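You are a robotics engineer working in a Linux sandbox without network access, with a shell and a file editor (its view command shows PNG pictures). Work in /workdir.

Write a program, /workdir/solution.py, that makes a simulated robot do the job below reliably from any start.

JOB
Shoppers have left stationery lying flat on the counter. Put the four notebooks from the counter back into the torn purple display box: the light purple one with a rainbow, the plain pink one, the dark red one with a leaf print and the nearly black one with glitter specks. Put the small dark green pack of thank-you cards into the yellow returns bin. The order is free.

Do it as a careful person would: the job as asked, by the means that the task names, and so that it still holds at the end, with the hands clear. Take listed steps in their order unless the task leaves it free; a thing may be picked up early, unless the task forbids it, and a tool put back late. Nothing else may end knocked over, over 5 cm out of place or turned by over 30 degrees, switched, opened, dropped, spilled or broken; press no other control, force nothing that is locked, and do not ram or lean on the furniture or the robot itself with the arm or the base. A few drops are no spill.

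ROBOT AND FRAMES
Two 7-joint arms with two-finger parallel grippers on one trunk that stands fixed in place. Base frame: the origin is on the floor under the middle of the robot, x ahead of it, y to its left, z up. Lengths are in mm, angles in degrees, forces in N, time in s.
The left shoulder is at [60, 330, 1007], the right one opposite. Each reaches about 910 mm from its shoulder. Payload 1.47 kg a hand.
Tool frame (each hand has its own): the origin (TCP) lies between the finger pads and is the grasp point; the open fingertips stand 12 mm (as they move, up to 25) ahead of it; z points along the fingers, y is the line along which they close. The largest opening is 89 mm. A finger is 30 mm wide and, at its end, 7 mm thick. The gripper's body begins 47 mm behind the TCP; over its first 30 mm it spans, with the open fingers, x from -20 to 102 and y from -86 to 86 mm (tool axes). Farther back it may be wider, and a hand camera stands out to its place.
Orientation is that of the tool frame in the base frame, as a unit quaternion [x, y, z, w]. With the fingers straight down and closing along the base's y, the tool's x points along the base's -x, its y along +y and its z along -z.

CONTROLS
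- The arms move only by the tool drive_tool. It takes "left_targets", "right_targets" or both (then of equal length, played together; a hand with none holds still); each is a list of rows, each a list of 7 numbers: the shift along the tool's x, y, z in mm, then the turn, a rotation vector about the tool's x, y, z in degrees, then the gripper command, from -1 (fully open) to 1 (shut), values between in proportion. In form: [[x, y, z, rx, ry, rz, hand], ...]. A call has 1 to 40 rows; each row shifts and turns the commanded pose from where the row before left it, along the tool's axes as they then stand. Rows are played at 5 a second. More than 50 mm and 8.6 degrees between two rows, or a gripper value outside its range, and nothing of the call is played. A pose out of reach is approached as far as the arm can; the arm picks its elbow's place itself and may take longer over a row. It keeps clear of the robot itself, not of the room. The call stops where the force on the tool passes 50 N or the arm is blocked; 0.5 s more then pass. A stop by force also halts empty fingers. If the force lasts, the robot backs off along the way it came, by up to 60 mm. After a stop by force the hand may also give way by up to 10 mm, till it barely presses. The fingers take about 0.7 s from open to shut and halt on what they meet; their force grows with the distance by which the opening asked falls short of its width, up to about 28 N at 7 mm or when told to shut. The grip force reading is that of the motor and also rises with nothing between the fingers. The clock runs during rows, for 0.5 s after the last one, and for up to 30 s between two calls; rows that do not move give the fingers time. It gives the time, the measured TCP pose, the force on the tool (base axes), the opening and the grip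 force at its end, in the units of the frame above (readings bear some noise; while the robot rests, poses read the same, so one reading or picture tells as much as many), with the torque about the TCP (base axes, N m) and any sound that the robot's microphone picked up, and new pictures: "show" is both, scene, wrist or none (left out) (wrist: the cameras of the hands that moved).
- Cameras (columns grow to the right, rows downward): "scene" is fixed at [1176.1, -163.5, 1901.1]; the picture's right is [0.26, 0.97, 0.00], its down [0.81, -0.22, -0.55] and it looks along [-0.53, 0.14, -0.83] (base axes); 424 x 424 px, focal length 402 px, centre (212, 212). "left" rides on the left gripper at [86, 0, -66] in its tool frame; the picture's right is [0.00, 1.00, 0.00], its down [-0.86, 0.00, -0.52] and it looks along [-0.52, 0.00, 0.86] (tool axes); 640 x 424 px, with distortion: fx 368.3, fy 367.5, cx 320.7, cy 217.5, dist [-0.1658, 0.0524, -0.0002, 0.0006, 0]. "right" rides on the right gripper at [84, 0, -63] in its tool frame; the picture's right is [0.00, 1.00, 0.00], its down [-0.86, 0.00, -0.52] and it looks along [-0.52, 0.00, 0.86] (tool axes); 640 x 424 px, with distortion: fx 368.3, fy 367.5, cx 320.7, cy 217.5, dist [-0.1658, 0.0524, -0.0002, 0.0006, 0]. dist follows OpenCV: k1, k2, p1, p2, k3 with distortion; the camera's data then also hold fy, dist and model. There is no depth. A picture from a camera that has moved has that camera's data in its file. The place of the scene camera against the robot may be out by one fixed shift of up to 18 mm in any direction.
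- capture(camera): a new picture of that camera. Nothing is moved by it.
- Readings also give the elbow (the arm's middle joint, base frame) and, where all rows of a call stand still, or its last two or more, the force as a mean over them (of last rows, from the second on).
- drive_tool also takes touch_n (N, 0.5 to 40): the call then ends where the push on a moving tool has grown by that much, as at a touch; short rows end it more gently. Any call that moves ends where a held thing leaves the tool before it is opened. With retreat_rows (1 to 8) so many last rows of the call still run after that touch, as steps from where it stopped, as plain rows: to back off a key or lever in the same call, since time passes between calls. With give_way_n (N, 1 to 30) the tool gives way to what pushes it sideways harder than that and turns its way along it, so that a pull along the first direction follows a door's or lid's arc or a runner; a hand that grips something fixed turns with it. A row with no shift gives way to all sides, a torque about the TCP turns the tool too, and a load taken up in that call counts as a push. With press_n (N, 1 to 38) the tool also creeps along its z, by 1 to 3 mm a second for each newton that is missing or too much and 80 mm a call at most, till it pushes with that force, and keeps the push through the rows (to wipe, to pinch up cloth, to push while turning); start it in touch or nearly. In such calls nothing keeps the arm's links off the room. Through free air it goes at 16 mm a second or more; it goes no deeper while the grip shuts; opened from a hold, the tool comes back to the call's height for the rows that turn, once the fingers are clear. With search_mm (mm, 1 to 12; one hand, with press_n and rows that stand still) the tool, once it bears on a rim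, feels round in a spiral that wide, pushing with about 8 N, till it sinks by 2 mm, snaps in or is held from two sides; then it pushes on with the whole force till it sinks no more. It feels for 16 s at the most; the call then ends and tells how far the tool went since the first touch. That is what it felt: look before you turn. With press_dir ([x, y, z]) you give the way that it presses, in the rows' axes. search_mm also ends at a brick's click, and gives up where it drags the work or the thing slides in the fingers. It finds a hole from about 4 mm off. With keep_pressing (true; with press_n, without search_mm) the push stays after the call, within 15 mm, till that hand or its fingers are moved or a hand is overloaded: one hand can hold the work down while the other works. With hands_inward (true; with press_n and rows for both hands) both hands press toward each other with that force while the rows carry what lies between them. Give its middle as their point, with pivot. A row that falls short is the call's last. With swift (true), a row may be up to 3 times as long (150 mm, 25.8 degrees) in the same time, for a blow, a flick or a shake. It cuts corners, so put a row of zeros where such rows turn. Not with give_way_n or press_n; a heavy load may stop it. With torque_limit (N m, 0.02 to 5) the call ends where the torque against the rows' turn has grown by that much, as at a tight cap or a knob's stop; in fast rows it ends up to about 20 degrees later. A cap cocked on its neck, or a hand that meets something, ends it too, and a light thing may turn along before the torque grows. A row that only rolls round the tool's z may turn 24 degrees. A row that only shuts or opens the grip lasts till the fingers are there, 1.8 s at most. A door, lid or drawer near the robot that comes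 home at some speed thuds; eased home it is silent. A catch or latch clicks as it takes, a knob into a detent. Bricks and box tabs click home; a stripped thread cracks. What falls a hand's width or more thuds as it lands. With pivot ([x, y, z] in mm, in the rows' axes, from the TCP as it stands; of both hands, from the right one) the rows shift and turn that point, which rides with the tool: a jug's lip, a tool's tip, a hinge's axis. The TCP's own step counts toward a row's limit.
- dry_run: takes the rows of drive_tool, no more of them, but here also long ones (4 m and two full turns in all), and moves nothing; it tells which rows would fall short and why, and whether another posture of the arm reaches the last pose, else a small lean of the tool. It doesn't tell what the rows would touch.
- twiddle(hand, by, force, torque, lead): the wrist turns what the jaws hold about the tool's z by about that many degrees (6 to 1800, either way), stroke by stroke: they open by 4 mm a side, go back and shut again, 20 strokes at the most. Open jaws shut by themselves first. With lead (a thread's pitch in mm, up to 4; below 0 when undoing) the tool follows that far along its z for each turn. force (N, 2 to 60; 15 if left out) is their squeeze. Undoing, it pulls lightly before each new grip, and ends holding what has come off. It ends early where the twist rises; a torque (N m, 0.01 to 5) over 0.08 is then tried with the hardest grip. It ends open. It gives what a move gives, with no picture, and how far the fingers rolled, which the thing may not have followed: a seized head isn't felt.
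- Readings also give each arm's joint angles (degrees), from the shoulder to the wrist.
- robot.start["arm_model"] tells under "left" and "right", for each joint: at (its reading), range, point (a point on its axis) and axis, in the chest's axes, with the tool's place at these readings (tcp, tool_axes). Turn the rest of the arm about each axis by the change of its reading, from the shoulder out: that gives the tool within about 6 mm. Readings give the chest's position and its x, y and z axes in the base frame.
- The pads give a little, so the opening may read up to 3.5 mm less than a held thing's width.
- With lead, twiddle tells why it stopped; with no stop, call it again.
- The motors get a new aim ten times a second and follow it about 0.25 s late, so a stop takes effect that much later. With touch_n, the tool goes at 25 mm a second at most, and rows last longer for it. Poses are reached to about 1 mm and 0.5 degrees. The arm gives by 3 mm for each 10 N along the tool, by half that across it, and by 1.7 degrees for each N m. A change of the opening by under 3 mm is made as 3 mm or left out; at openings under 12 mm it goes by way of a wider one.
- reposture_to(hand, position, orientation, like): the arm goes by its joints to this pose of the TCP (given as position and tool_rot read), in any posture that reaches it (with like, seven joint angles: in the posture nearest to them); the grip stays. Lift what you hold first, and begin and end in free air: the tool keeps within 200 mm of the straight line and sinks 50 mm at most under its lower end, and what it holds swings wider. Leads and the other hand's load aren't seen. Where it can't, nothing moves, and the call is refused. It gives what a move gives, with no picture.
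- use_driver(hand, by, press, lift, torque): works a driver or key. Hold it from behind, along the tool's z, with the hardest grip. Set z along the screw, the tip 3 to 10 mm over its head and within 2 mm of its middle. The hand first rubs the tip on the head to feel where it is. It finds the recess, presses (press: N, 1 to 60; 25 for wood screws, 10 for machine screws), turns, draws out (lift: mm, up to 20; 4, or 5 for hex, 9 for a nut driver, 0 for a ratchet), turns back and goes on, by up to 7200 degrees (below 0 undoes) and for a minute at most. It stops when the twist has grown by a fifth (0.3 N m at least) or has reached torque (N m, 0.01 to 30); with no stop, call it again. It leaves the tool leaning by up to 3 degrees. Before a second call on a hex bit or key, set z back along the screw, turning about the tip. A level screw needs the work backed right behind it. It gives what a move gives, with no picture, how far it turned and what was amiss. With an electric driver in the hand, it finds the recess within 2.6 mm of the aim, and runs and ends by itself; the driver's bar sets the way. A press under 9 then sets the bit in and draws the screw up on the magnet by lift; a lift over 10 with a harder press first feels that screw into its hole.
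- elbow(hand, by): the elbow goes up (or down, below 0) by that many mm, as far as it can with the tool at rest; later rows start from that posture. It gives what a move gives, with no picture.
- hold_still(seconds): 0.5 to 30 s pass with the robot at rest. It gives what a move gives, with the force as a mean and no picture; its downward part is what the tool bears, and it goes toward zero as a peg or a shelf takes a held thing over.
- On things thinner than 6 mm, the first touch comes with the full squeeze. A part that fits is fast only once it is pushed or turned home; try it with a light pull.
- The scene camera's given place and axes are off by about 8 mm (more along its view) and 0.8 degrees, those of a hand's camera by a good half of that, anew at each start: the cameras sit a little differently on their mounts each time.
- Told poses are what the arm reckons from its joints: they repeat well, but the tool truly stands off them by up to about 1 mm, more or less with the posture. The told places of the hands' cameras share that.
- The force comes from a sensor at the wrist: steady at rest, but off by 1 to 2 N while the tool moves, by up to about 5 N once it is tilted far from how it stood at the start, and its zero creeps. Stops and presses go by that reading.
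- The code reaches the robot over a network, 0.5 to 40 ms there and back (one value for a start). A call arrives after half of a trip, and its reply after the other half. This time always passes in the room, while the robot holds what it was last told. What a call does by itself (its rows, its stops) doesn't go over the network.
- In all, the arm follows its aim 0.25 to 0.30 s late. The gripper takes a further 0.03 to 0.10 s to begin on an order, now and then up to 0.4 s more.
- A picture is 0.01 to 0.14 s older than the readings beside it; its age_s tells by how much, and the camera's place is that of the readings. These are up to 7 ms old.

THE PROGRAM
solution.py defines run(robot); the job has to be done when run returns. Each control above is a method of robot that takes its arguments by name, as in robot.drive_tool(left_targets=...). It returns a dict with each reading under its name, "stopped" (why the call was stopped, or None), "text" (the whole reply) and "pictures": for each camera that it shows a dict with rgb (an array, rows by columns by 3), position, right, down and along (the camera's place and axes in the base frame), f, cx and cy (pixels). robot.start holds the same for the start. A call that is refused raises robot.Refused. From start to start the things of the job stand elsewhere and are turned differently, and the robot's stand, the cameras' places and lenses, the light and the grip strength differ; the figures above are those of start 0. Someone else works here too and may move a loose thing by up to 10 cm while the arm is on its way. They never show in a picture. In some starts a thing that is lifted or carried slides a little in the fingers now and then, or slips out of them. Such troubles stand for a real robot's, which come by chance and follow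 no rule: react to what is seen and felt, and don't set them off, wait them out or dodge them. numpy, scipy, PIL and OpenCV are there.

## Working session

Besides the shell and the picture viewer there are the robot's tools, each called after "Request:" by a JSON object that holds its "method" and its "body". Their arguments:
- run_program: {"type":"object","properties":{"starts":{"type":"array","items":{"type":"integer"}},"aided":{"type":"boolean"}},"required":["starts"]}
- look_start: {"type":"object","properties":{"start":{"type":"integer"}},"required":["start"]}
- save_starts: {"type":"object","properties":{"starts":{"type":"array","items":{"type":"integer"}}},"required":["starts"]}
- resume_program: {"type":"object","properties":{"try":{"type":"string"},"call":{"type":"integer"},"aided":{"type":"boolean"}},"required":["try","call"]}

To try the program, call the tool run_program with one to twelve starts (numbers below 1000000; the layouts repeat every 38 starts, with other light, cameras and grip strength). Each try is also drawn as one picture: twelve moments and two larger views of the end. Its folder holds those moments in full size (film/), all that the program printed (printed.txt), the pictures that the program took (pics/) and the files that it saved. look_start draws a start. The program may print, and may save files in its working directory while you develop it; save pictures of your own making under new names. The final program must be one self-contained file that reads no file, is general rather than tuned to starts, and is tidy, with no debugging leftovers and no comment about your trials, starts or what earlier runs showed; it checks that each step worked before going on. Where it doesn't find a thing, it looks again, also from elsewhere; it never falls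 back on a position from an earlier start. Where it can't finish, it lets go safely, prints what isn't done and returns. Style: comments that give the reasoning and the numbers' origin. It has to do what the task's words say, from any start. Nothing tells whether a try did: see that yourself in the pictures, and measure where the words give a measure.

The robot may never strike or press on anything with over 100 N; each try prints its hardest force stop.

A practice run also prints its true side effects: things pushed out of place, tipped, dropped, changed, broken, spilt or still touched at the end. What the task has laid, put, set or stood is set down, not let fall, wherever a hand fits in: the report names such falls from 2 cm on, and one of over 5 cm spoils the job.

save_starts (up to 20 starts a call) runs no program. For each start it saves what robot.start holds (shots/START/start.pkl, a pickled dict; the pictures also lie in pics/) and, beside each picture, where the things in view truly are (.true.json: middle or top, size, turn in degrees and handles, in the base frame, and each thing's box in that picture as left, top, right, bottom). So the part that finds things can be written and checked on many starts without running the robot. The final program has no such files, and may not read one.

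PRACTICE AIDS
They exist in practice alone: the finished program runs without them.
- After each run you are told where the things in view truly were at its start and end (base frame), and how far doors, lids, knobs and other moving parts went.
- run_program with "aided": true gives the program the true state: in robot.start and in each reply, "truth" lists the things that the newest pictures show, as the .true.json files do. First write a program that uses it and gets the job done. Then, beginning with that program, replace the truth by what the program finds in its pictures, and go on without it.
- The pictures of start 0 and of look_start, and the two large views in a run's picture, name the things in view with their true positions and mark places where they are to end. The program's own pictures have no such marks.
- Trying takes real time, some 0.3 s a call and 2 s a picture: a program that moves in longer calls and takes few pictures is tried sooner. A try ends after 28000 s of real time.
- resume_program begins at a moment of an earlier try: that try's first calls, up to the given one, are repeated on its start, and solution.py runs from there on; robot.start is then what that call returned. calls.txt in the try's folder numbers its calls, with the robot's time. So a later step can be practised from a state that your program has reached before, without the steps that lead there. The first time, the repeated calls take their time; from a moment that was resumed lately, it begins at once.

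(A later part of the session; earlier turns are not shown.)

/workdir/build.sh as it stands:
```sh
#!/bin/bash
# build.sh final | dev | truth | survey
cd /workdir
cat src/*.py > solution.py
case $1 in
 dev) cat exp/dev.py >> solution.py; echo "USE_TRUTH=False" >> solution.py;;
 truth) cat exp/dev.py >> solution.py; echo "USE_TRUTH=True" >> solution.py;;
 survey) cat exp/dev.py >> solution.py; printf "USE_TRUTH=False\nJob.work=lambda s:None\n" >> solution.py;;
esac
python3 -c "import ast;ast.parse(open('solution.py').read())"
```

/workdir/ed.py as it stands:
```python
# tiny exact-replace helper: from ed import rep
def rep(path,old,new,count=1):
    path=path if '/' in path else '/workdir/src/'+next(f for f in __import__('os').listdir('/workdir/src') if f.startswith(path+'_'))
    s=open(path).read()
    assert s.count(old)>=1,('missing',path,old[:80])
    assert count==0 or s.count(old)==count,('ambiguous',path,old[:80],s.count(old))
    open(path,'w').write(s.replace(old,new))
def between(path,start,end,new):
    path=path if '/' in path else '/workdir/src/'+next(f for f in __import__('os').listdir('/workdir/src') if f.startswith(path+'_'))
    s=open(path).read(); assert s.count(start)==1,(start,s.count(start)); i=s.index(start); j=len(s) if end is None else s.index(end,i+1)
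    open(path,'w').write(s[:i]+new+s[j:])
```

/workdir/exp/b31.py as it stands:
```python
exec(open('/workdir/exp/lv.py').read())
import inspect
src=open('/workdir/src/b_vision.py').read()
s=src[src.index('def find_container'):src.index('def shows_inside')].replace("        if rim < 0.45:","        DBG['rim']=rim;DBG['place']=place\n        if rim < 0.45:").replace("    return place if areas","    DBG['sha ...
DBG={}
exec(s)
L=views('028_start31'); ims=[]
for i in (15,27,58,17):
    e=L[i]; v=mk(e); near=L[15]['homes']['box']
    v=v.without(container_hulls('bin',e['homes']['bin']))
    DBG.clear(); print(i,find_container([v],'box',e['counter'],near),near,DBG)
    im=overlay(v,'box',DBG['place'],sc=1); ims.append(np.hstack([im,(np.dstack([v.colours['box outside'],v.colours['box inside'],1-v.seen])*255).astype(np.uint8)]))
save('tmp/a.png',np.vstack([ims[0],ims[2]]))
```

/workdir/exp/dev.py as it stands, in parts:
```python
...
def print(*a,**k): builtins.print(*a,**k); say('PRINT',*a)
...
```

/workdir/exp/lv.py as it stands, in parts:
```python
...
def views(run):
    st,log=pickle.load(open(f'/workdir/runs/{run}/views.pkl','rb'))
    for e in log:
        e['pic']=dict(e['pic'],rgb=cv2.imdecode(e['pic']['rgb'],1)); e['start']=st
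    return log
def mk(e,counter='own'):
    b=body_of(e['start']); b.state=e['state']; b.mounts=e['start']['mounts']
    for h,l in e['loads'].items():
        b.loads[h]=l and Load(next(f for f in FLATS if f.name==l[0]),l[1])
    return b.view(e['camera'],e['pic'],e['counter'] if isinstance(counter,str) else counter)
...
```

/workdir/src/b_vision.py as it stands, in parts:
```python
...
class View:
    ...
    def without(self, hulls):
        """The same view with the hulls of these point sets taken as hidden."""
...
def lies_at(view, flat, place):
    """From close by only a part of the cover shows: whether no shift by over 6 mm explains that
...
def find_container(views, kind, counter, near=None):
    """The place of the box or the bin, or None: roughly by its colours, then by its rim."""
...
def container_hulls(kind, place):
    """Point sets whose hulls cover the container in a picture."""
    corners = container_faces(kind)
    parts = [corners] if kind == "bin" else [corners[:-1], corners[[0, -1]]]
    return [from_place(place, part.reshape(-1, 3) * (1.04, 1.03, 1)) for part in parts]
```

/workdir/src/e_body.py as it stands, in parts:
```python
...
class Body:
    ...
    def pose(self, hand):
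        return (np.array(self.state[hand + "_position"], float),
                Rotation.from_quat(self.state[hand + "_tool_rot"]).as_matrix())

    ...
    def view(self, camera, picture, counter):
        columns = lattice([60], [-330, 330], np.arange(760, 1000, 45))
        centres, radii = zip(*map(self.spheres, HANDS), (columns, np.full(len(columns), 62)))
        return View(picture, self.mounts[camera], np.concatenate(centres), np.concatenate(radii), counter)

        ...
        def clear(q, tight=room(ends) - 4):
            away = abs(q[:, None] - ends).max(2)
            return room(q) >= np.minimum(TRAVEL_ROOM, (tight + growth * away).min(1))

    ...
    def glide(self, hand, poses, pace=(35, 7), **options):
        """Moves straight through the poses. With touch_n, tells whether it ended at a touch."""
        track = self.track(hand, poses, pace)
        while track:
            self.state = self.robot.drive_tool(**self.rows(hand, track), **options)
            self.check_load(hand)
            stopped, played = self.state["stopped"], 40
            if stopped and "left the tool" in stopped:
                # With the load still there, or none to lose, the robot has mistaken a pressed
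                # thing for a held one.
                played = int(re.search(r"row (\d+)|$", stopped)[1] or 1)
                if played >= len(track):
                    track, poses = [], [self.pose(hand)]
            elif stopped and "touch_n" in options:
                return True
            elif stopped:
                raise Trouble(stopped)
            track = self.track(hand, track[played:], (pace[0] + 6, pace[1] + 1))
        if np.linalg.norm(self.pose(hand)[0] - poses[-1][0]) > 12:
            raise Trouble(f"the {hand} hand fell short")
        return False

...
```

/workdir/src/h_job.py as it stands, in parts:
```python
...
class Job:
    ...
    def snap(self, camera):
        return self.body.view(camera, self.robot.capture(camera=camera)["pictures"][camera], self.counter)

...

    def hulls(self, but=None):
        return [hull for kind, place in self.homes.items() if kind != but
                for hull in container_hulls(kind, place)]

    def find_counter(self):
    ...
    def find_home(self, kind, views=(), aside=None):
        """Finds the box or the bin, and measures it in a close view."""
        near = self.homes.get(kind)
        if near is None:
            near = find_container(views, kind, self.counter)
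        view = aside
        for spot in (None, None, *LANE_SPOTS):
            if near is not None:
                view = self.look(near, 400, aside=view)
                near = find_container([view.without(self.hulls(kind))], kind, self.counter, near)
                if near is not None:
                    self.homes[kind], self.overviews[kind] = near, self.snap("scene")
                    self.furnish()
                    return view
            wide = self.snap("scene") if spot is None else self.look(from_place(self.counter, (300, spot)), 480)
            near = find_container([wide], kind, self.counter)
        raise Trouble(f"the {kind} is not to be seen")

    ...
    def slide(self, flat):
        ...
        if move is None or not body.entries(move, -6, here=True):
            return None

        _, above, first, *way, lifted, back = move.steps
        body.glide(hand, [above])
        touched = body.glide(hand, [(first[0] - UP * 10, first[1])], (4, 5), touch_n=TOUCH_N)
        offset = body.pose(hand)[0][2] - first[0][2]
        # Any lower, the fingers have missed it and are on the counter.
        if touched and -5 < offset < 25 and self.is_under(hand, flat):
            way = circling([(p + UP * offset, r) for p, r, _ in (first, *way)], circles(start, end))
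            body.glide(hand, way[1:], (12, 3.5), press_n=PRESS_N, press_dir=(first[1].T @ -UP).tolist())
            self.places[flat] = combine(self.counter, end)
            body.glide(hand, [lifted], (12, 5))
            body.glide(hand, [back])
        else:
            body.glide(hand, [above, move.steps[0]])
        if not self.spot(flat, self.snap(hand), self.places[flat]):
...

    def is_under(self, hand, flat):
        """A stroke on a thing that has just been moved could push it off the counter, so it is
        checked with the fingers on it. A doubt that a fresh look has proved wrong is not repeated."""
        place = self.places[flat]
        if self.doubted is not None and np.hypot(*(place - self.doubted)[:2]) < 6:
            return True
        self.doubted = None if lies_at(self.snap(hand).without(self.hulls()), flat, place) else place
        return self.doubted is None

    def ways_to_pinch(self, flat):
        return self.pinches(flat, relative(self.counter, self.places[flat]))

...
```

View /workdir/tmp/a.png

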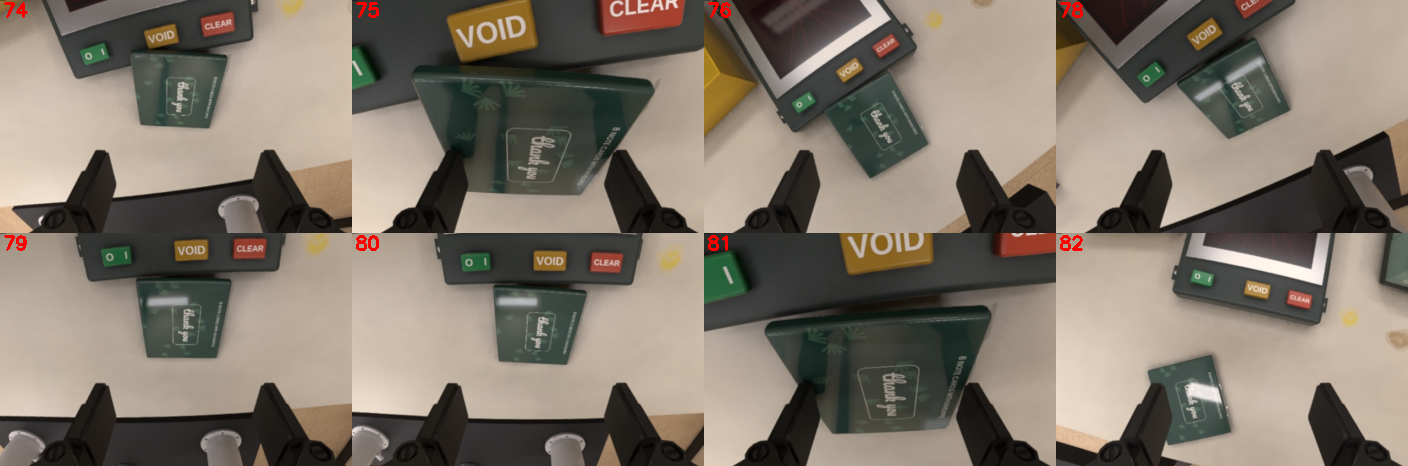

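```bash
cd /workdir; sed -n 180,245p runs/028_start33/log.txt | grep "begin\|see\|glide\|PRINT" | cut -c1-170; sed -n 110,213p src/g_plan.py; cat src/f_lane.py; sed -n '/def risk/,/def way_to_edge/p' src/h_job.py | tail -52
```

```text
[422|593]   see card pack [57] [ 348.8 -474.9  135.2] [  28.4 -960.3  135. ]
[424|595]   begin -> right cost 0 q [-36.1  24.4 -55.6 136.6  53.9 123.4  99.7] (np.int64(23), -36)
[429|599]   glide touch_n  off [ 0.4  0.8 -0. ] F [-0.7, -0.4, -0.5] gap 40.0
[444|617] PRINT card pack: the card pack is not in the right hand
[452|623]   begin -> right cost 0 q [ 24.5 -23.8   3.  116.6 -27.1  73.6  66.3] 
[453|624]   see card pack [59] [ 533.8 -245.1  162.1] [ 214.4 -731.2  161.9]
[454|625]   begin -> right cost 0 q [ 22.1 -17.8   2.5 127.4 -30.9  57.7  73.2] 
[454|626]   see card pack [60] [ 533.8 -247.1  162.4] [ 215.4 -733.2  162.2]
[459|632]   begin -> right cost 205 q [ 18.6   3.8 -10.1  99.7   0.5  76.6  26.2] [  50. -720.  225.]
[459|632]   see card pack [61] [ 528.  -236.    71.8] [ 209.6 -722.    71.5]
[461|635]   begin -> right cost 190 q [ 19.4   3.1  -9.3 100.5   0.4  76.5  28.2] [  50. -630.   75.]
[461|636]   see card pack [62] [ 529.2 -236.9   68.5] [ 210.3 -722.9   68.3]
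[464|638]   glide touch_n touched off [-0.1 -0.2 36.4] F [-0.6, -0.1, 2.2] gap 88.8
[466|640]   see card pack [63] [ 529.2 -235.6   68.2] [ 209.8 -721.6   67.9]
[466|641]   begin -> right cost 192 q [ 18.2   3.1  -8.4 100.5   0.6  76.4  31.2] [  50. -630.   75.]
[466|642]   see card pack [64] [ 528.9 -235.8   68.5] [ 210.  -721.8   68.3]
[470|644]   glide touch_n touched off [ 0.7 -0.5 36.8] F [0.1, 0.3, 1.5] gap 88.8
[471|646]   see card pack [65] [ 525.9 -247.5   76. ] [ 206.9 -733.5   75.8]
[474|649]   begin -> right cost 189 q [ 16.5   2.3  -7.6 101.5   0.6  76.2  22.7] [  50. -630.   75.]
[474|649]   see card pack [66] [ 525.4 -247.9   75.9] [ 206.  -733.9   75.6]
[477|652]   glide touch_n touched off [-0.4 -1.1 35. ] F [-0.2, 0.4, 1.5] gap 88.8
[478|654]   see card pack [67] [ 526.2 -246.    77.7] [ 207.3 -732.    77.5]
[480|656]   begin -> right cost 189 q [ 15.7   2.2  -6.4 101.6   0.1  75.9  21.8] [  50. -630.   75.]
[480|656]   see card pack [68] [ 525.8 -246.8   76.4] [ 206.3 -732.8   76.2]
[483|659]   glide touch_n touched off [-0.3  0.4 35.3] F [-0.1, 0.6, 1.9] gap 88.8
[485|661]   see card pack [69] [ 525.7 -246.    76.8] [ 206.2 -732.    76.6]
[485|662]   begin -> right cost 189 q [ 14.9   2.4  -5.7 101.3   0.   76.5  22.7] [  50. -630.   75.]
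[485|663]   see card pack [70] [ 526.  -246.    77.1] [ 206.5 -732.    76.9]
[489|665]   glide touch_n touched off [ 0.  -0.2 35.5] F [-0.3, 0.6, 2.1] gap 88.8
[490|667]   see card pack [71] [ 525.1 -244.9   78. ] [ 205.7 -730.9   77.8]
[490|668]   begin -> right cost 190 q [ 14.1   2.4  -4.8 101.3   0.   76.4  22.4] [  50. -630.   75.]
[490|669]   see card pack [72] [ 525.1 -245.    78. ] [ 206.2 -731.    77.8]
[494|671]   glide touch_n touched off [ 0.3  0.6 35.3] F [-0.4, 0.4, 1.2] gap 88.8
[496|673]   see card pack [73] [ 524.3 -244.6   79.3] [ 205.3 -730.6   79. ]
    depth, aside = max(grips, key=lambda grip: 10 * min(grip[0], planned) + grip[0] / 2 - grip[1])
    ahead = heading(counter[2] + slant)
    for side in (1, -1):
        load = Load(flat, depth, -aside * side * np.sign(slant))
        rotation = axes(ahead, heading(counter[2] + slant + 90 * side))
        grasp = from_place(counter, (*place[:2], TOP + flat.thick / 2 + 0.5)) - rotation @ load.middle
        empty, full = hand_shape(PINCH_GAP), hand_shape(flat.thick, load)
        inward = heading(counter[2])
        yield Move(hand, [(grasp + shift, rotation, shape) for shift, shape in (
            (UP * 75 - ahead * 48, empty), (-ahead * 48, empty), (-ahead * 3, empty),
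            (UP * 20, hand_shape(flat.thick)), (UP * 55 + inward * 12, full),
            (UP * 80 + inward * 55, full))], 0.0, (load, grasp))


def upright_moves(hand, flat, middle, own):
    """Ways to pinch a thing that stands on its edge, from above; the steps are those of any pinch."""
    load = Load(flat, PINCH_DEPTH[flat.home][0] + 4)
    empty, full = hand_shape(PINCH_GAP), hand_shape(flat.thick, load)
    for rotation in (own, own @ turn(UP, 180)):
        grasp, out = middle - rotation @ load.middle, -rotation[:, 2]
        yield Move(hand, [(grasp + shift, rotation, shape) for shift, shape in (
            (out * 60 + UP * 50, empty), (out * 50, empty), (out * 3, empty),
            (UP * 20, hand_shape(flat.thick)), (UP * 35, hand_shape(flat.thick)),
            (UP * 55, full))], 0.0, (load, grasp))


def stand_moves(hand, shoulder, load, box, feet):
    """Ways to stand a notebook in the box, leaning toward a side wall. It comes in through the
    torn front or from above, if need be tilted in its own plane for reach. feet: per side, how
    far from that wall the next one can stand."""
    full, empty = hand_shape(load.flat.thick, load), hand_shape(RELEASE_GAP)
    toward = np.sign(into_place(box, shoulder)[0])
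    for side, spare, facing, tilt in itertools.product((1, -1), (0, 7), (0, 180), (0, 15, 30, 45)):
        foot = side * (BOX_Y - WALL - feet[side] - spare)

        def pose(x, y, lift, pitch, lean, shape=full):
            """x and y: of the notebook's lower edge, as it would stand without the pitch."""
            upright = turn((1, 0, 0), -side * lean) @ axes(-UP, heading(facing))
            rotation = turn((0, 1, 0), toward * pitch) @ upright
            drop = (load.flat.along * np.cos(np.radians(pitch)) + load.flat.across * np.sin(np.radians(pitch))) / 2
            middle = (x, y, TOP + WALL + lift + drop) + side * np.sin(np.radians(lean)) * load.flat.along / 2 * np.array([0, 1, 0])
            return from_place(box, middle - rotation @ load.middle), turn(UP, box[2]) @ rotation, shape

        down = [pose(0, foot, SAG, 0, LEAN), pose(0, foot, 2, 0, LEAN), pose(0, foot, 45, 0, LEAN, empty),
                pose(toward * 40, foot / 2, 80, tilt / 2, 0, empty)]
        ways = [([pose(-205, 0, 50, tilt, 0), pose(-160, 0, lift, tilt, 0), pose(-15, 0, lift, tilt / 2, 0),
                  pose(0, 0, SAG + 5, 0, 0)], cost) for lift, cost in ((FLAP_HIGH + SAG + 30, 0), (FLAP_HIGH + SAG, 60))]
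        ways.append(([pose(toward * tilt * 1.5, foot / 2, 200, tilt, 0),
                      pose(toward * tilt / 3, foot / 2, 110, tilt / 1.5, 0),
                      pose(0, foot / 2, SAG + 10, tilt / 6, 0)], 100))
        for way, cost in ways:
            yield Move(hand, way + down, cost + 3 * tilt + 7 * (feet[side] + 3 * spare - FIRST_FOOT),
                       (side, feet[side] + spare))


def pitched(ahead, angle, side):
    """The fingers pointing ahead and down by angle, closing up and down, the camera to one side."""
    return axes(turn(np.cross(UP, ahead), angle) @ ahead, turn(UP, side) @ ahead)


def lay_moves(hand, load, bin_):
    """Ways to set the pack's free edge down by one wall of the bin, with the hand as flat as the
    opposite wall allows. Lengthwise there is more room to let the held edge down afterwards."""
    flat = load.flat
    full = hand_shape(flat.thick, load)
    for yaw in range(0, 360, 10):
        c, s = abs(heading(yaw)[:2])
        spare = (np.array([BIN_X, BIN_Y]) - WALL - 7
                 - flat.along / 2 * np.array([c, s]) - flat.across / 2 * np.array([s, c]))
        middle = np.minimum(60 * np.array([c, s]), spare) * np.sign(heading(yaw)[:2])
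        ahead = heading(bin_[2] + yaw)
        foot = from_place(bin_, (*middle, TOP + WALL + 3)) + ahead * flat.along / 2
        for side, pitch in itertools.product((90, -90), (42, 46, 51, 57)):
            steps = []
            for back, up, flatter in ((45, 125, 10), (18, 70, 3), (0, SAG * 0.7, 0), (0, 3, 0)):
                rotation = pitched(ahead, pitch - flatter, side)
                steps.append((foot - ahead * back + UP * up - rotation @ load.foot, rotation, full))
            cost = 12 * abs(pitch - 46) + 100 * (s > c) + 14 * (11 - min(spare.min(), 11))
            yield Move(hand, steps, cost, (ahead, side))


def release_moves(hand, pose, load, ahead, side):
    """Ways for the lower finger to let the pack's held edge down and get out from under it. The
    cost follows the height from which that edge is left to drop."""
    along, shape = load.flat.along, hand_shape(LAY_GAP)
    foot = pose[0] + pose[1][:, 2] * load.ahead
    pitch = np.degrees(np.arcsin(-pose[1][2, 2]))

    def step(back, up, angle):
        rotation = pitched(ahead, angle, side)
        lower = rotation[:, 1] * -np.sign(rotation[:2, 1] @ ahead[:2]) * LAY_GAP / 2
        return foot - ahead * back + UP * up - lower - rotation[:, 2] * fingertip(LAY_GAP), rotation, shape

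    for steep, back, up in itertools.product((82, 72, 62, 52), (108, 100, 90, 78), (10, 22, 36, 50)):
        drop = max(up, np.sqrt(max(along ** 2 - back ** 2, 0)))
        yield Move(hand, [(*pose, shape), step(back * 0.75, (up + 45) / 2, (pitch + 2 * steep) / 3),
                          step(back, up, steep), step(back + 6, up + 45, steep),
                          step(back + 25, 125, (pitch + steep) / 2 - 8)], 30 * drop + 5 * up, LAY_GAP)
    # Where there is no room or reach for that, the fingers just part and draw back.
    shape = hand_shape(RELEASE_GAP)
    yield Move(hand, [(pose[0] - pose[1][:, 2] * back + UP * up, pose[1], shape)
                      for back, up in ((0, 0), (28, 0), (75, 30))], 3000, RELEASE_GAP)


# ----------------------------------------------------------------------------------- sliding

def separation(places, half, place, size):
    """How far rectangles at these places keep from another one; below 0 they overlap."""
    dx, dy = places[:, 0] - place[0], places[:, 1] - place[1]
    own, its = np.radians(places[:, 2]), np.radians(place[2])
    c, s = abs(np.cos(own - its)), abs(np.sin(own - its))
    gaps = []
    for yaw, a, b in ((own, half, size), (its, size, half)):
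        gaps += [abs(dx * np.cos(yaw) + dy * np.sin(yaw)) - a[0] - b[0] * c - b[1] * s,
                 abs(dy * np.cos(yaw) - dx * np.sin(yaw)) - a[1] - b[0] * s - b[1] * c]
    return np.max(gaps, 0)


class Lane:
    """The cheapest ways to slide one thing across the counter, in the counter's frame."""
    PITCH = np.array([10.0, 15.0, 15.0])

    def __init__(self, flat, start, fixed, loose, shoulders):
        """fixed and loose: (place, half sizes) of what must not be met, and of the other things."""
        self.half, self.start = (flat.length / 2, flat.width / 2), start
        self.fixed, self.loose, self.shoulders = fixed, loose, shoulders
        ticks = [np.arange(low, high, pitch) for low, high, pitch in zip(
            (20, -1500, 0), (max(200, start[0] + 60), -20, 180), self.PITCH)]
        self.grid = lattice(*ticks)
        index = np.arange(len(self.grid)).reshape([len(t) for t in ticks])
        ends = np.array([np.roll(index, step, (0, 1, 2)).ravel() for step in
                         ((1, 0, 0), (0, 1, 0), (1, 1, 0), (1, -1, 0), (0, 0, 1))]).ravel()
        starts = np.tile(index.ravel(), 5)
        near = np.abs(self.grid[starts, :2] - self.grid[ends, :2]).max(1) < 20  # only yaw wraps round
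        starts, ends, strain = starts[near], ends[near], self.strain(self.grid)
        efforts = self.length(self.grid[starts], self.grid[ends]) * (strain[starts] + strain[ends]) / 2
        links = sparse.csr_matrix((efforts, (starts, ends)), shape=(index.size, index.size))
        self.costs, self.before = dijkstra(links, directed=False, indices=self.node(start),
                                           return_predecessors=True)

    def node(self, place):
        apart = self.grid - place
        apart[:, 2] = wrap(apart[:, 2], 180)
        return np.argmin(((apart / self.PITCH) ** 2).sum(1))

    def strain(self, places):
        """The cost of each mm at these places: 1 in the open, steeply more toward any contact."""
        strain = 1 + ramp(places[:, 0], 75, 25) + 2 * np.maximum(0, np.maximum(20 - places[:, 0], places[:, 1] + 55))
        for others, room, weight in ((self.fixed, 28, 6.0), (self.loose, 16, 2.0)):
            for place, size in others:
                gap = separation(places, self.half, place, size)
                strain += weight * (ramp(gap, room, 0) ** 2 + np.maximum(2 - gap, 0))
        return strain

    def length(self, a, b):
        """A degree counts as a mm, but for much more where no hand reaches well enough to twist."""
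        reach = np.linalg.norm(a[:, None, :2] - self.shoulders, axis=2).min(1)
        return (np.linalg.norm((b - a)[:, :2], axis=1)
                + abs(wrap(b - a, 180)[:, 2]) * (1 + 6 * ramp(reach, 600, 760)))

    def efforts(self, places):
        strain = self.strain(places)
        return np.cumsum(self.length(places[:-1], places[1:]) * (strain[:-1] + strain[1:]) / 2)

    def strokes(self, goal):
        """The ends of straight strokes that lead toward the goal, each with what is left after it."""
        chain = [self.node(goal)]
        while self.before[chain[-1]] >= 0:
            chain.append(self.before[chain[-1]])
        path = np.vstack([self.start, self.grid[chain[-2:0:-1]], goal])
        path[:, 2] = np.unwrap(path[:, 2], period=180)
        efforts = self.efforts(path)
        return [(end, efforts[-1] - effort) for end, effort in zip(path[1:], efforts)
                if self.efforts(np.linspace(self.start, end, 60))[-1] < 1.1 * effort + 15]


        high = middles[:, 2] - TOP
        topple = rotations[:, :, 1] * (90, 90, 0)
        x, y, _ = into_place(self.counter, np.concatenate([middles + topple, middles - topple])).T
        places = np.column_stack([x, y, 0 * x])
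        apart = np.min([separation(places, (0, 0), *piece) for piece in self.footprints()], 0)
        landing = 12 * ramp(np.minimum(x, -y), 60 + np.tile(high, 2) / 5, -30) + 3 * ramp(apart, 90, 0)
        return landing.reshape(2, -1).max(0) + 3 * ramp(high, 110, 400)

    def deliveries(self, hand, load):
        home = self.homes[load.flat.home]
        if load.flat.home == "bin":
            return lay_moves(hand, load, home)
        return stand_moves(hand, self.shoulders[hand], load, home, self.feet)

    def carriers(self, flat):
        """The hands that can put a thing where it belongs, each with its ways to begin that."""
        def ways(hand, slack):
            found = []
            for move in sorted(self.deliveries(hand, Load(flat, PINCH_DEPTH[flat.home][1])),
                               key=lambda m: m.cost):
                if not found or move.cost < min(cost for cost, _ in found) + 100:
                    found += self.body.entries(move, slack)
            return found

        if flat.home not in self.plans:
            found = {hand: ways(hand, 3) for hand in HANDS}
            if not any(found.values()):
                found = {hand: ways(hand, 0) for hand in HANDS}
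            self.plans[flat.home] = {hand: found[hand] for hand in HANDS if found[hand]}
        return self.plans[flat.home]

    def pinches(self, flat, place):
        if any(np.hypot(*(place - bad)[:2]) < 45 and abs(wrap(place - bad, 180)[2]) < 12
               for bad in self.shunned):
            return []
        return [replace(move, onward=ways) for hand, ways in self.carriers(flat).items()
                for move in pinch_moves(hand, flat, self.counter, place)]

    def shun(self, place):
        self.shunned.append(place)
        self.plans = {}

    def station_cost(self, flat, place):
        """The cost of pinching at this place on the edge, with room to spare for a stroke's error,
        and of putting the thing away from there."""
        key = flat.home, *np.round(place)
        if key not in self.plans:
            self.plans[key] = min((cost for move in self.pinches(flat, place)
                                   for cost, _ in self.body.entries(move, 7)), default=np.inf)
        return self.plans[key]

    def way_to_edge(self, flat):
```

```bash
cd /workdir; export OMP_NUM_THREADS=1; cat > exp/b32.py <<'E'
exec(open('/workdir/exp/b31.py').read().split("L=views(")[0])
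import glob,re
res=[]
for d in sorted(glob.glob('/workdir/runs/02[68]*/log.txt')):
    run=d.split('/')[-2]; L=views(run)
    idx=[int(m) for m in re.findall(r'see box \[(\d+)\] ',open(d).read())]
    for i in idx[1::2]:
        e=L[i]
        if e['camera']=='scene' or len(e['homes'])<2: continue
        v=mk(e); near=e['homes']['box']; o=[]
        for w in (v.without(container_hulls('bin',e['homes']['bin'])),v):
            DBG.clear(); find_container([w],'box',e['counter'],near); o.append((DBG['rim'],DBG.get('share',0),*DBG['place']))
        o=np.array(o); res.append([*o[:,0],*o[:,1],*(o[1]-o[0])[2:]])
res=np.array(res); np.set_printoptions(precision=2)
print(len(res)); print(np.percentile(res,[0,10,50,90,100],axis=0))
E
python3 exp/b32.py
```

```text
43
[[ 0.36  0.36  0.    0.   -4.   -0.5  -0.75]
 [ 0.47  0.49  0.65  0.75 -0.5   0.   -0.25]
 [ 0.54  0.71  0.84  0.84  0.    0.    0.  ]
 [ 0.67  0.82  1.06  1.04  0.5   1.    0.75]
 [ 0.84  0.96  1.26  1.26  1.    5.    4.75]]
```

```bash
cd /workdir; export OMP_NUM_THREADS=1; sed -i 's/        o=np.array(o); res.append/        o=np.array(o); (o[1,0]<0.55 or abs(o[1]-o[0])[2:].max()>2) and print(run,i,o.round(2).tolist(),near); res.append/; s/idx\[1::2\]/idx[1:]/' exp/b32.py; python3 exp/b32.py
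```

```text
026_start17 35 [[0.53, 0.82, 571.41, 292.4, 46.38], [0.75, 0.79, 567.41, 296.4, 46.62]] [566.9 296.4  46.1]
026_start19 68 [[0.33, 0.0, 608.81, 342.74, 74.92], [0.69, 0.81, 561.81, 357.74, 1.42]] [562.8 357.2   1.7]
026_start19 70 [[0.38, 0.0, 648.31, 314.24, 66.92], [0.51, 0.81, 658.31, 340.74, 75.92]] [562.8 357.2   1.7]
026_start19 72 [[0.36, 0.0, 617.96, 342.98, 271.42], [0.36, 0.0, 617.96, 342.98, 271.42]] [658.5 345.  266.4]
026_start19 74 [[0.47, 0.78, 640.46, 354.98, 266.42], [0.47, 0.78, 640.46, 354.98, 266.42]] [658.5 345.  266.4]
026_start19 78 [[0.37, 0.0, 639.04, 317.71, 86.68], [0.45, 0.77, 641.04, 336.21, 88.92]] [667.5 347.7  82.9]
026_start19 81 [[0.54, 0.8, 663.54, 343.71, 82.92], [0.54, 0.8, 663.54, 343.71, 82.92]] [667.5 347.7  82.9]
026_start19 83 [[0.39, 0.0, 640.04, 327.21, 88.68], [0.49, 0.78, 638.04, 342.21, 89.92]] [666.5 367.2  78.2]
026_start19 85 [[0.55, 0.8, 663.04, 338.71, 84.42], [0.55, 0.8, 663.04, 338.71, 84.42]] [666.5 367.2  78.2]
026_start19 97 [[0.49, 0.62, 712.39, 412.78, 358.92], [0.49, 0.62, 712.39, 412.78, 358.92]] [723.4 403.3 357.9]
026_start19 99 [[0.33, 0.0, 609.39, 368.78, 440.18], [0.33, 0.0, 609.39, 368.78, 440.18]] [712.4 412.8 358.9]
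026_start19 101 [[0.51, 0.71, 714.39, 409.78, 358.92], [0.51, 0.71, 714.39, 409.78, 358.92]] [712.4 412.8 358.9]
026_start19 111 [[0.5, 0.6, 708.39, 414.27, -4.08], [0.5, 0.6, 708.39, 414.27, -4.08]] [713.4 408.3  -0.6]
026_start19 113 [[0.37, 0.0, 625.39, 356.77, 67.92], [0.37, 0.0, 625.39, 356.77, 67.92]] [708.4 414.3  -4.1]
026_start19 115 [[0.49, 0.82, 654.89, 333.27, 80.42], [0.5, 0.82, 651.89, 334.27, 80.68]] [708.4 414.3  -4.1]
026_start19 129 [[0.48, 0.84, 640.89, 350.82, 263.92], [0.48, 0.84, 640.89, 350.82, 263.92]] [657.9 343.3 266.2]
026_start19 131 [[0.35, 0.0, 612.89, 348.82, 269.42], [0.35, 0.0, 612.89, 348.82, 269.42]] [640.9 350.8 263.9]
026_start19 143 [[0.38, 0.0, 633.04, 333.74, 79.18], [0.38, 0.0, 633.04, 333.74, 79.18]] [629.  325.7  79.2]
026_start19 145 [[0.47, 0.85, 650.04, 315.74, 76.18], [0.5, 0.83, 651.04, 315.24, 80.92]] [629.  325.7  79.2]
026_start19 147 [[0.39, 0.0, 620.96, 348.12, 266.42], [0.39, 0.0, 620.96, 348.12, 266.42]] [656.5 344.1 266.2]
026_start19 151 [[0.32, 0.0, 588.46, 353.62, 270.92], [0.32, 0.0, 588.46, 353.62, 270.92]] [656.5 344.1 266.2]
028_start26 55 [[0.67, 0.78, 589.18, 229.83, -3.52], [0.73, 0.78, 589.68, 234.33, -3.77]] [589.2 233.8  -3.8]
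028_start29 25 [[0.6, 1.0, 534.63, 259.85, 47.25], [0.76, 0.96, 532.13, 257.85, 47.75]] [527.1 258.8  46.8]
028_start57 38 [[0.62, 0.81, 560.6, 354.63, 2.23], [0.75, 0.8, 560.6, 359.63, 2.23]] [563.1 358.6   2.2]
90
[[  0.32   0.32   0.     0.   -47.    -2.   -73.5 ]
 [  0.39   0.48   0.     0.7   -1.    -0.5   -0.25]
 [  0.54   0.71   0.82   0.82   0.     0.     0.  ]
 [  0.71   0.79   1.04   1.03   1.     1.55   1.  ]
 [  0.84   0.96   1.26   1.26  10.    26.5    9.  ]]
```

```bash
cd /workdir; export OMP_NUM_THREADS=1; python3 - <<'E'
from ed import *
rep('h','''    def hulls(self, but=None):
        return [hull for kind, place in self.homes.items() if kind != but
                for hull in container_hulls(kind, place)]
''','''    def hulls(self, kinds=("box", "bin")):
        return [hull for kind in kinds if kind in self.homes for hull in container_hulls(kind, self.homes[kind])]
''')
rep('h','''                near = find_container([view.without(self.hulls(kind))], kind, self.counter, near)
''','''                hidden = self.hulls(["box"] if kind == "bin" else [])  # the box is the taller one
                near = find_container([view.without(hidden)], kind, self.counter, near)
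''')
rep('h','''        if touched and -5 < offset < 25 and self.is_under(hand, flat):''','''        if touched and offset > -5 and self.is_under(hand, flat, raised=offset > 15):''')
between('h','    def is_under(self, hand, flat):','    def ways_to_pinch(','''    def is_under(self, hand, flat, raised):
        """A stroke on a thing that has just been moved could push it off the counter, so it is
        checked with the fingers on it. A doubt that a fresh look has proved wrong is not repeated:
        a thing that is felt too high then just lies with one end on something."""
        place = self.places[flat]
        if self.doubted is not None and np.hypot(*(place - self.doubted)[:2]) < 15:
            return True
        is_there = not raised and lies_at(self.snap(hand).without(self.hulls()), flat, place)
        self.doubted = None if is_there else place
        return is_there

''')
rep('e','''        if np.linalg.norm(self.pose(hand)[0] - poses[-1][0]) > 12:
''','''        miss = self.pose(hand)[0] - poses[-1][0]
        if np.linalg.norm(miss[:2] if "press_n" in options else miss) > 12:  # a press sets its own height
''')
E
grep -n "hulls(" src/*.py | cut -c1-160; sed -n '/def way_to_edge/,/options = \[\]/p' src/h_job.py; cat sm.py
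```

```text
src/b_vision.py:489:def container_hulls(kind, place):
src/h_job.py:63:    def hulls(self, kinds=("box", "bin")):
src/h_job.py:64:        return [hull for kind in kinds if kind in self.homes for hull in container_hulls(kind, self.homes[kind])]
src/h_job.py:111:                hidden = self.hulls(["box"] if kind == "bin" else [])  # the box is the taller one
src/h_job.py:124:        view = view.without(self.hulls())
src/h_job.py:138:        views = [view.without(self.hulls()) for view in views]
src/h_job.py:307:        is_there = not raised and lies_at(self.snap(hand).without(self.hulls()), flat, place)
src/h_job.py:321:            seen = find_flat([self.snap(hand).without(self.hulls())], flat, self.counter, self.places[flat])
src/h_job.py:431:        overview = self.snap("scene").without(self.hulls())
    def way_to_edge(self, flat):
        """The cheapest way to slide a thing to where it can be pinched: (cost, lane, goal)."""
        loose = [(relative(self.counter, place), (f.length / 2, f.width / 2))
                 for f, place in self.places.items() if f != flat]
        lane = Lane(flat, relative(self.counter, self.places[flat]), self.footprints(), loose,
                    into_place(self.counter, list(self.shoulders.values()))[:, :2])
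        options = []
# sm.py run-prefix: anomalies of the tries
import sys,glob,re
for d in sorted(glob.glob(f'/workdir/runs/{sys.argv[1]}*')):
    try: L=open(d+'/log.txt').read().split('\n')
    except OSError: continue
    n=lambda k:sum(bool(re.match(r'\[\S+\] '+k+' ',l)) for l in L)
    print(d.split('/')[-1],L[-2],'slides',n('slide'),'finds',n('find'),'pinches',n('pinch'),'homes',n('is_home'),'ok',sum('inside' in l and 'True' in l for l in L))
    last=None;k=0
    for l in L:
        if re.search('PRINT|STOP|REFUSED|SOUND|dry_run|False|MOVED|see (box|bin).*NONE|put_back|deviates',l):
            if 'STOP' in l and 'left the tool' in l and len(sys.argv)<3: continue
            t=l.split('] ',1)[1][:40]
            if t!=last and k<14: print('    ',l[:150]); k+=1
            last=t
```

```bash
cd /workdir; ./build.sh survey
```

```text
(no output)
```

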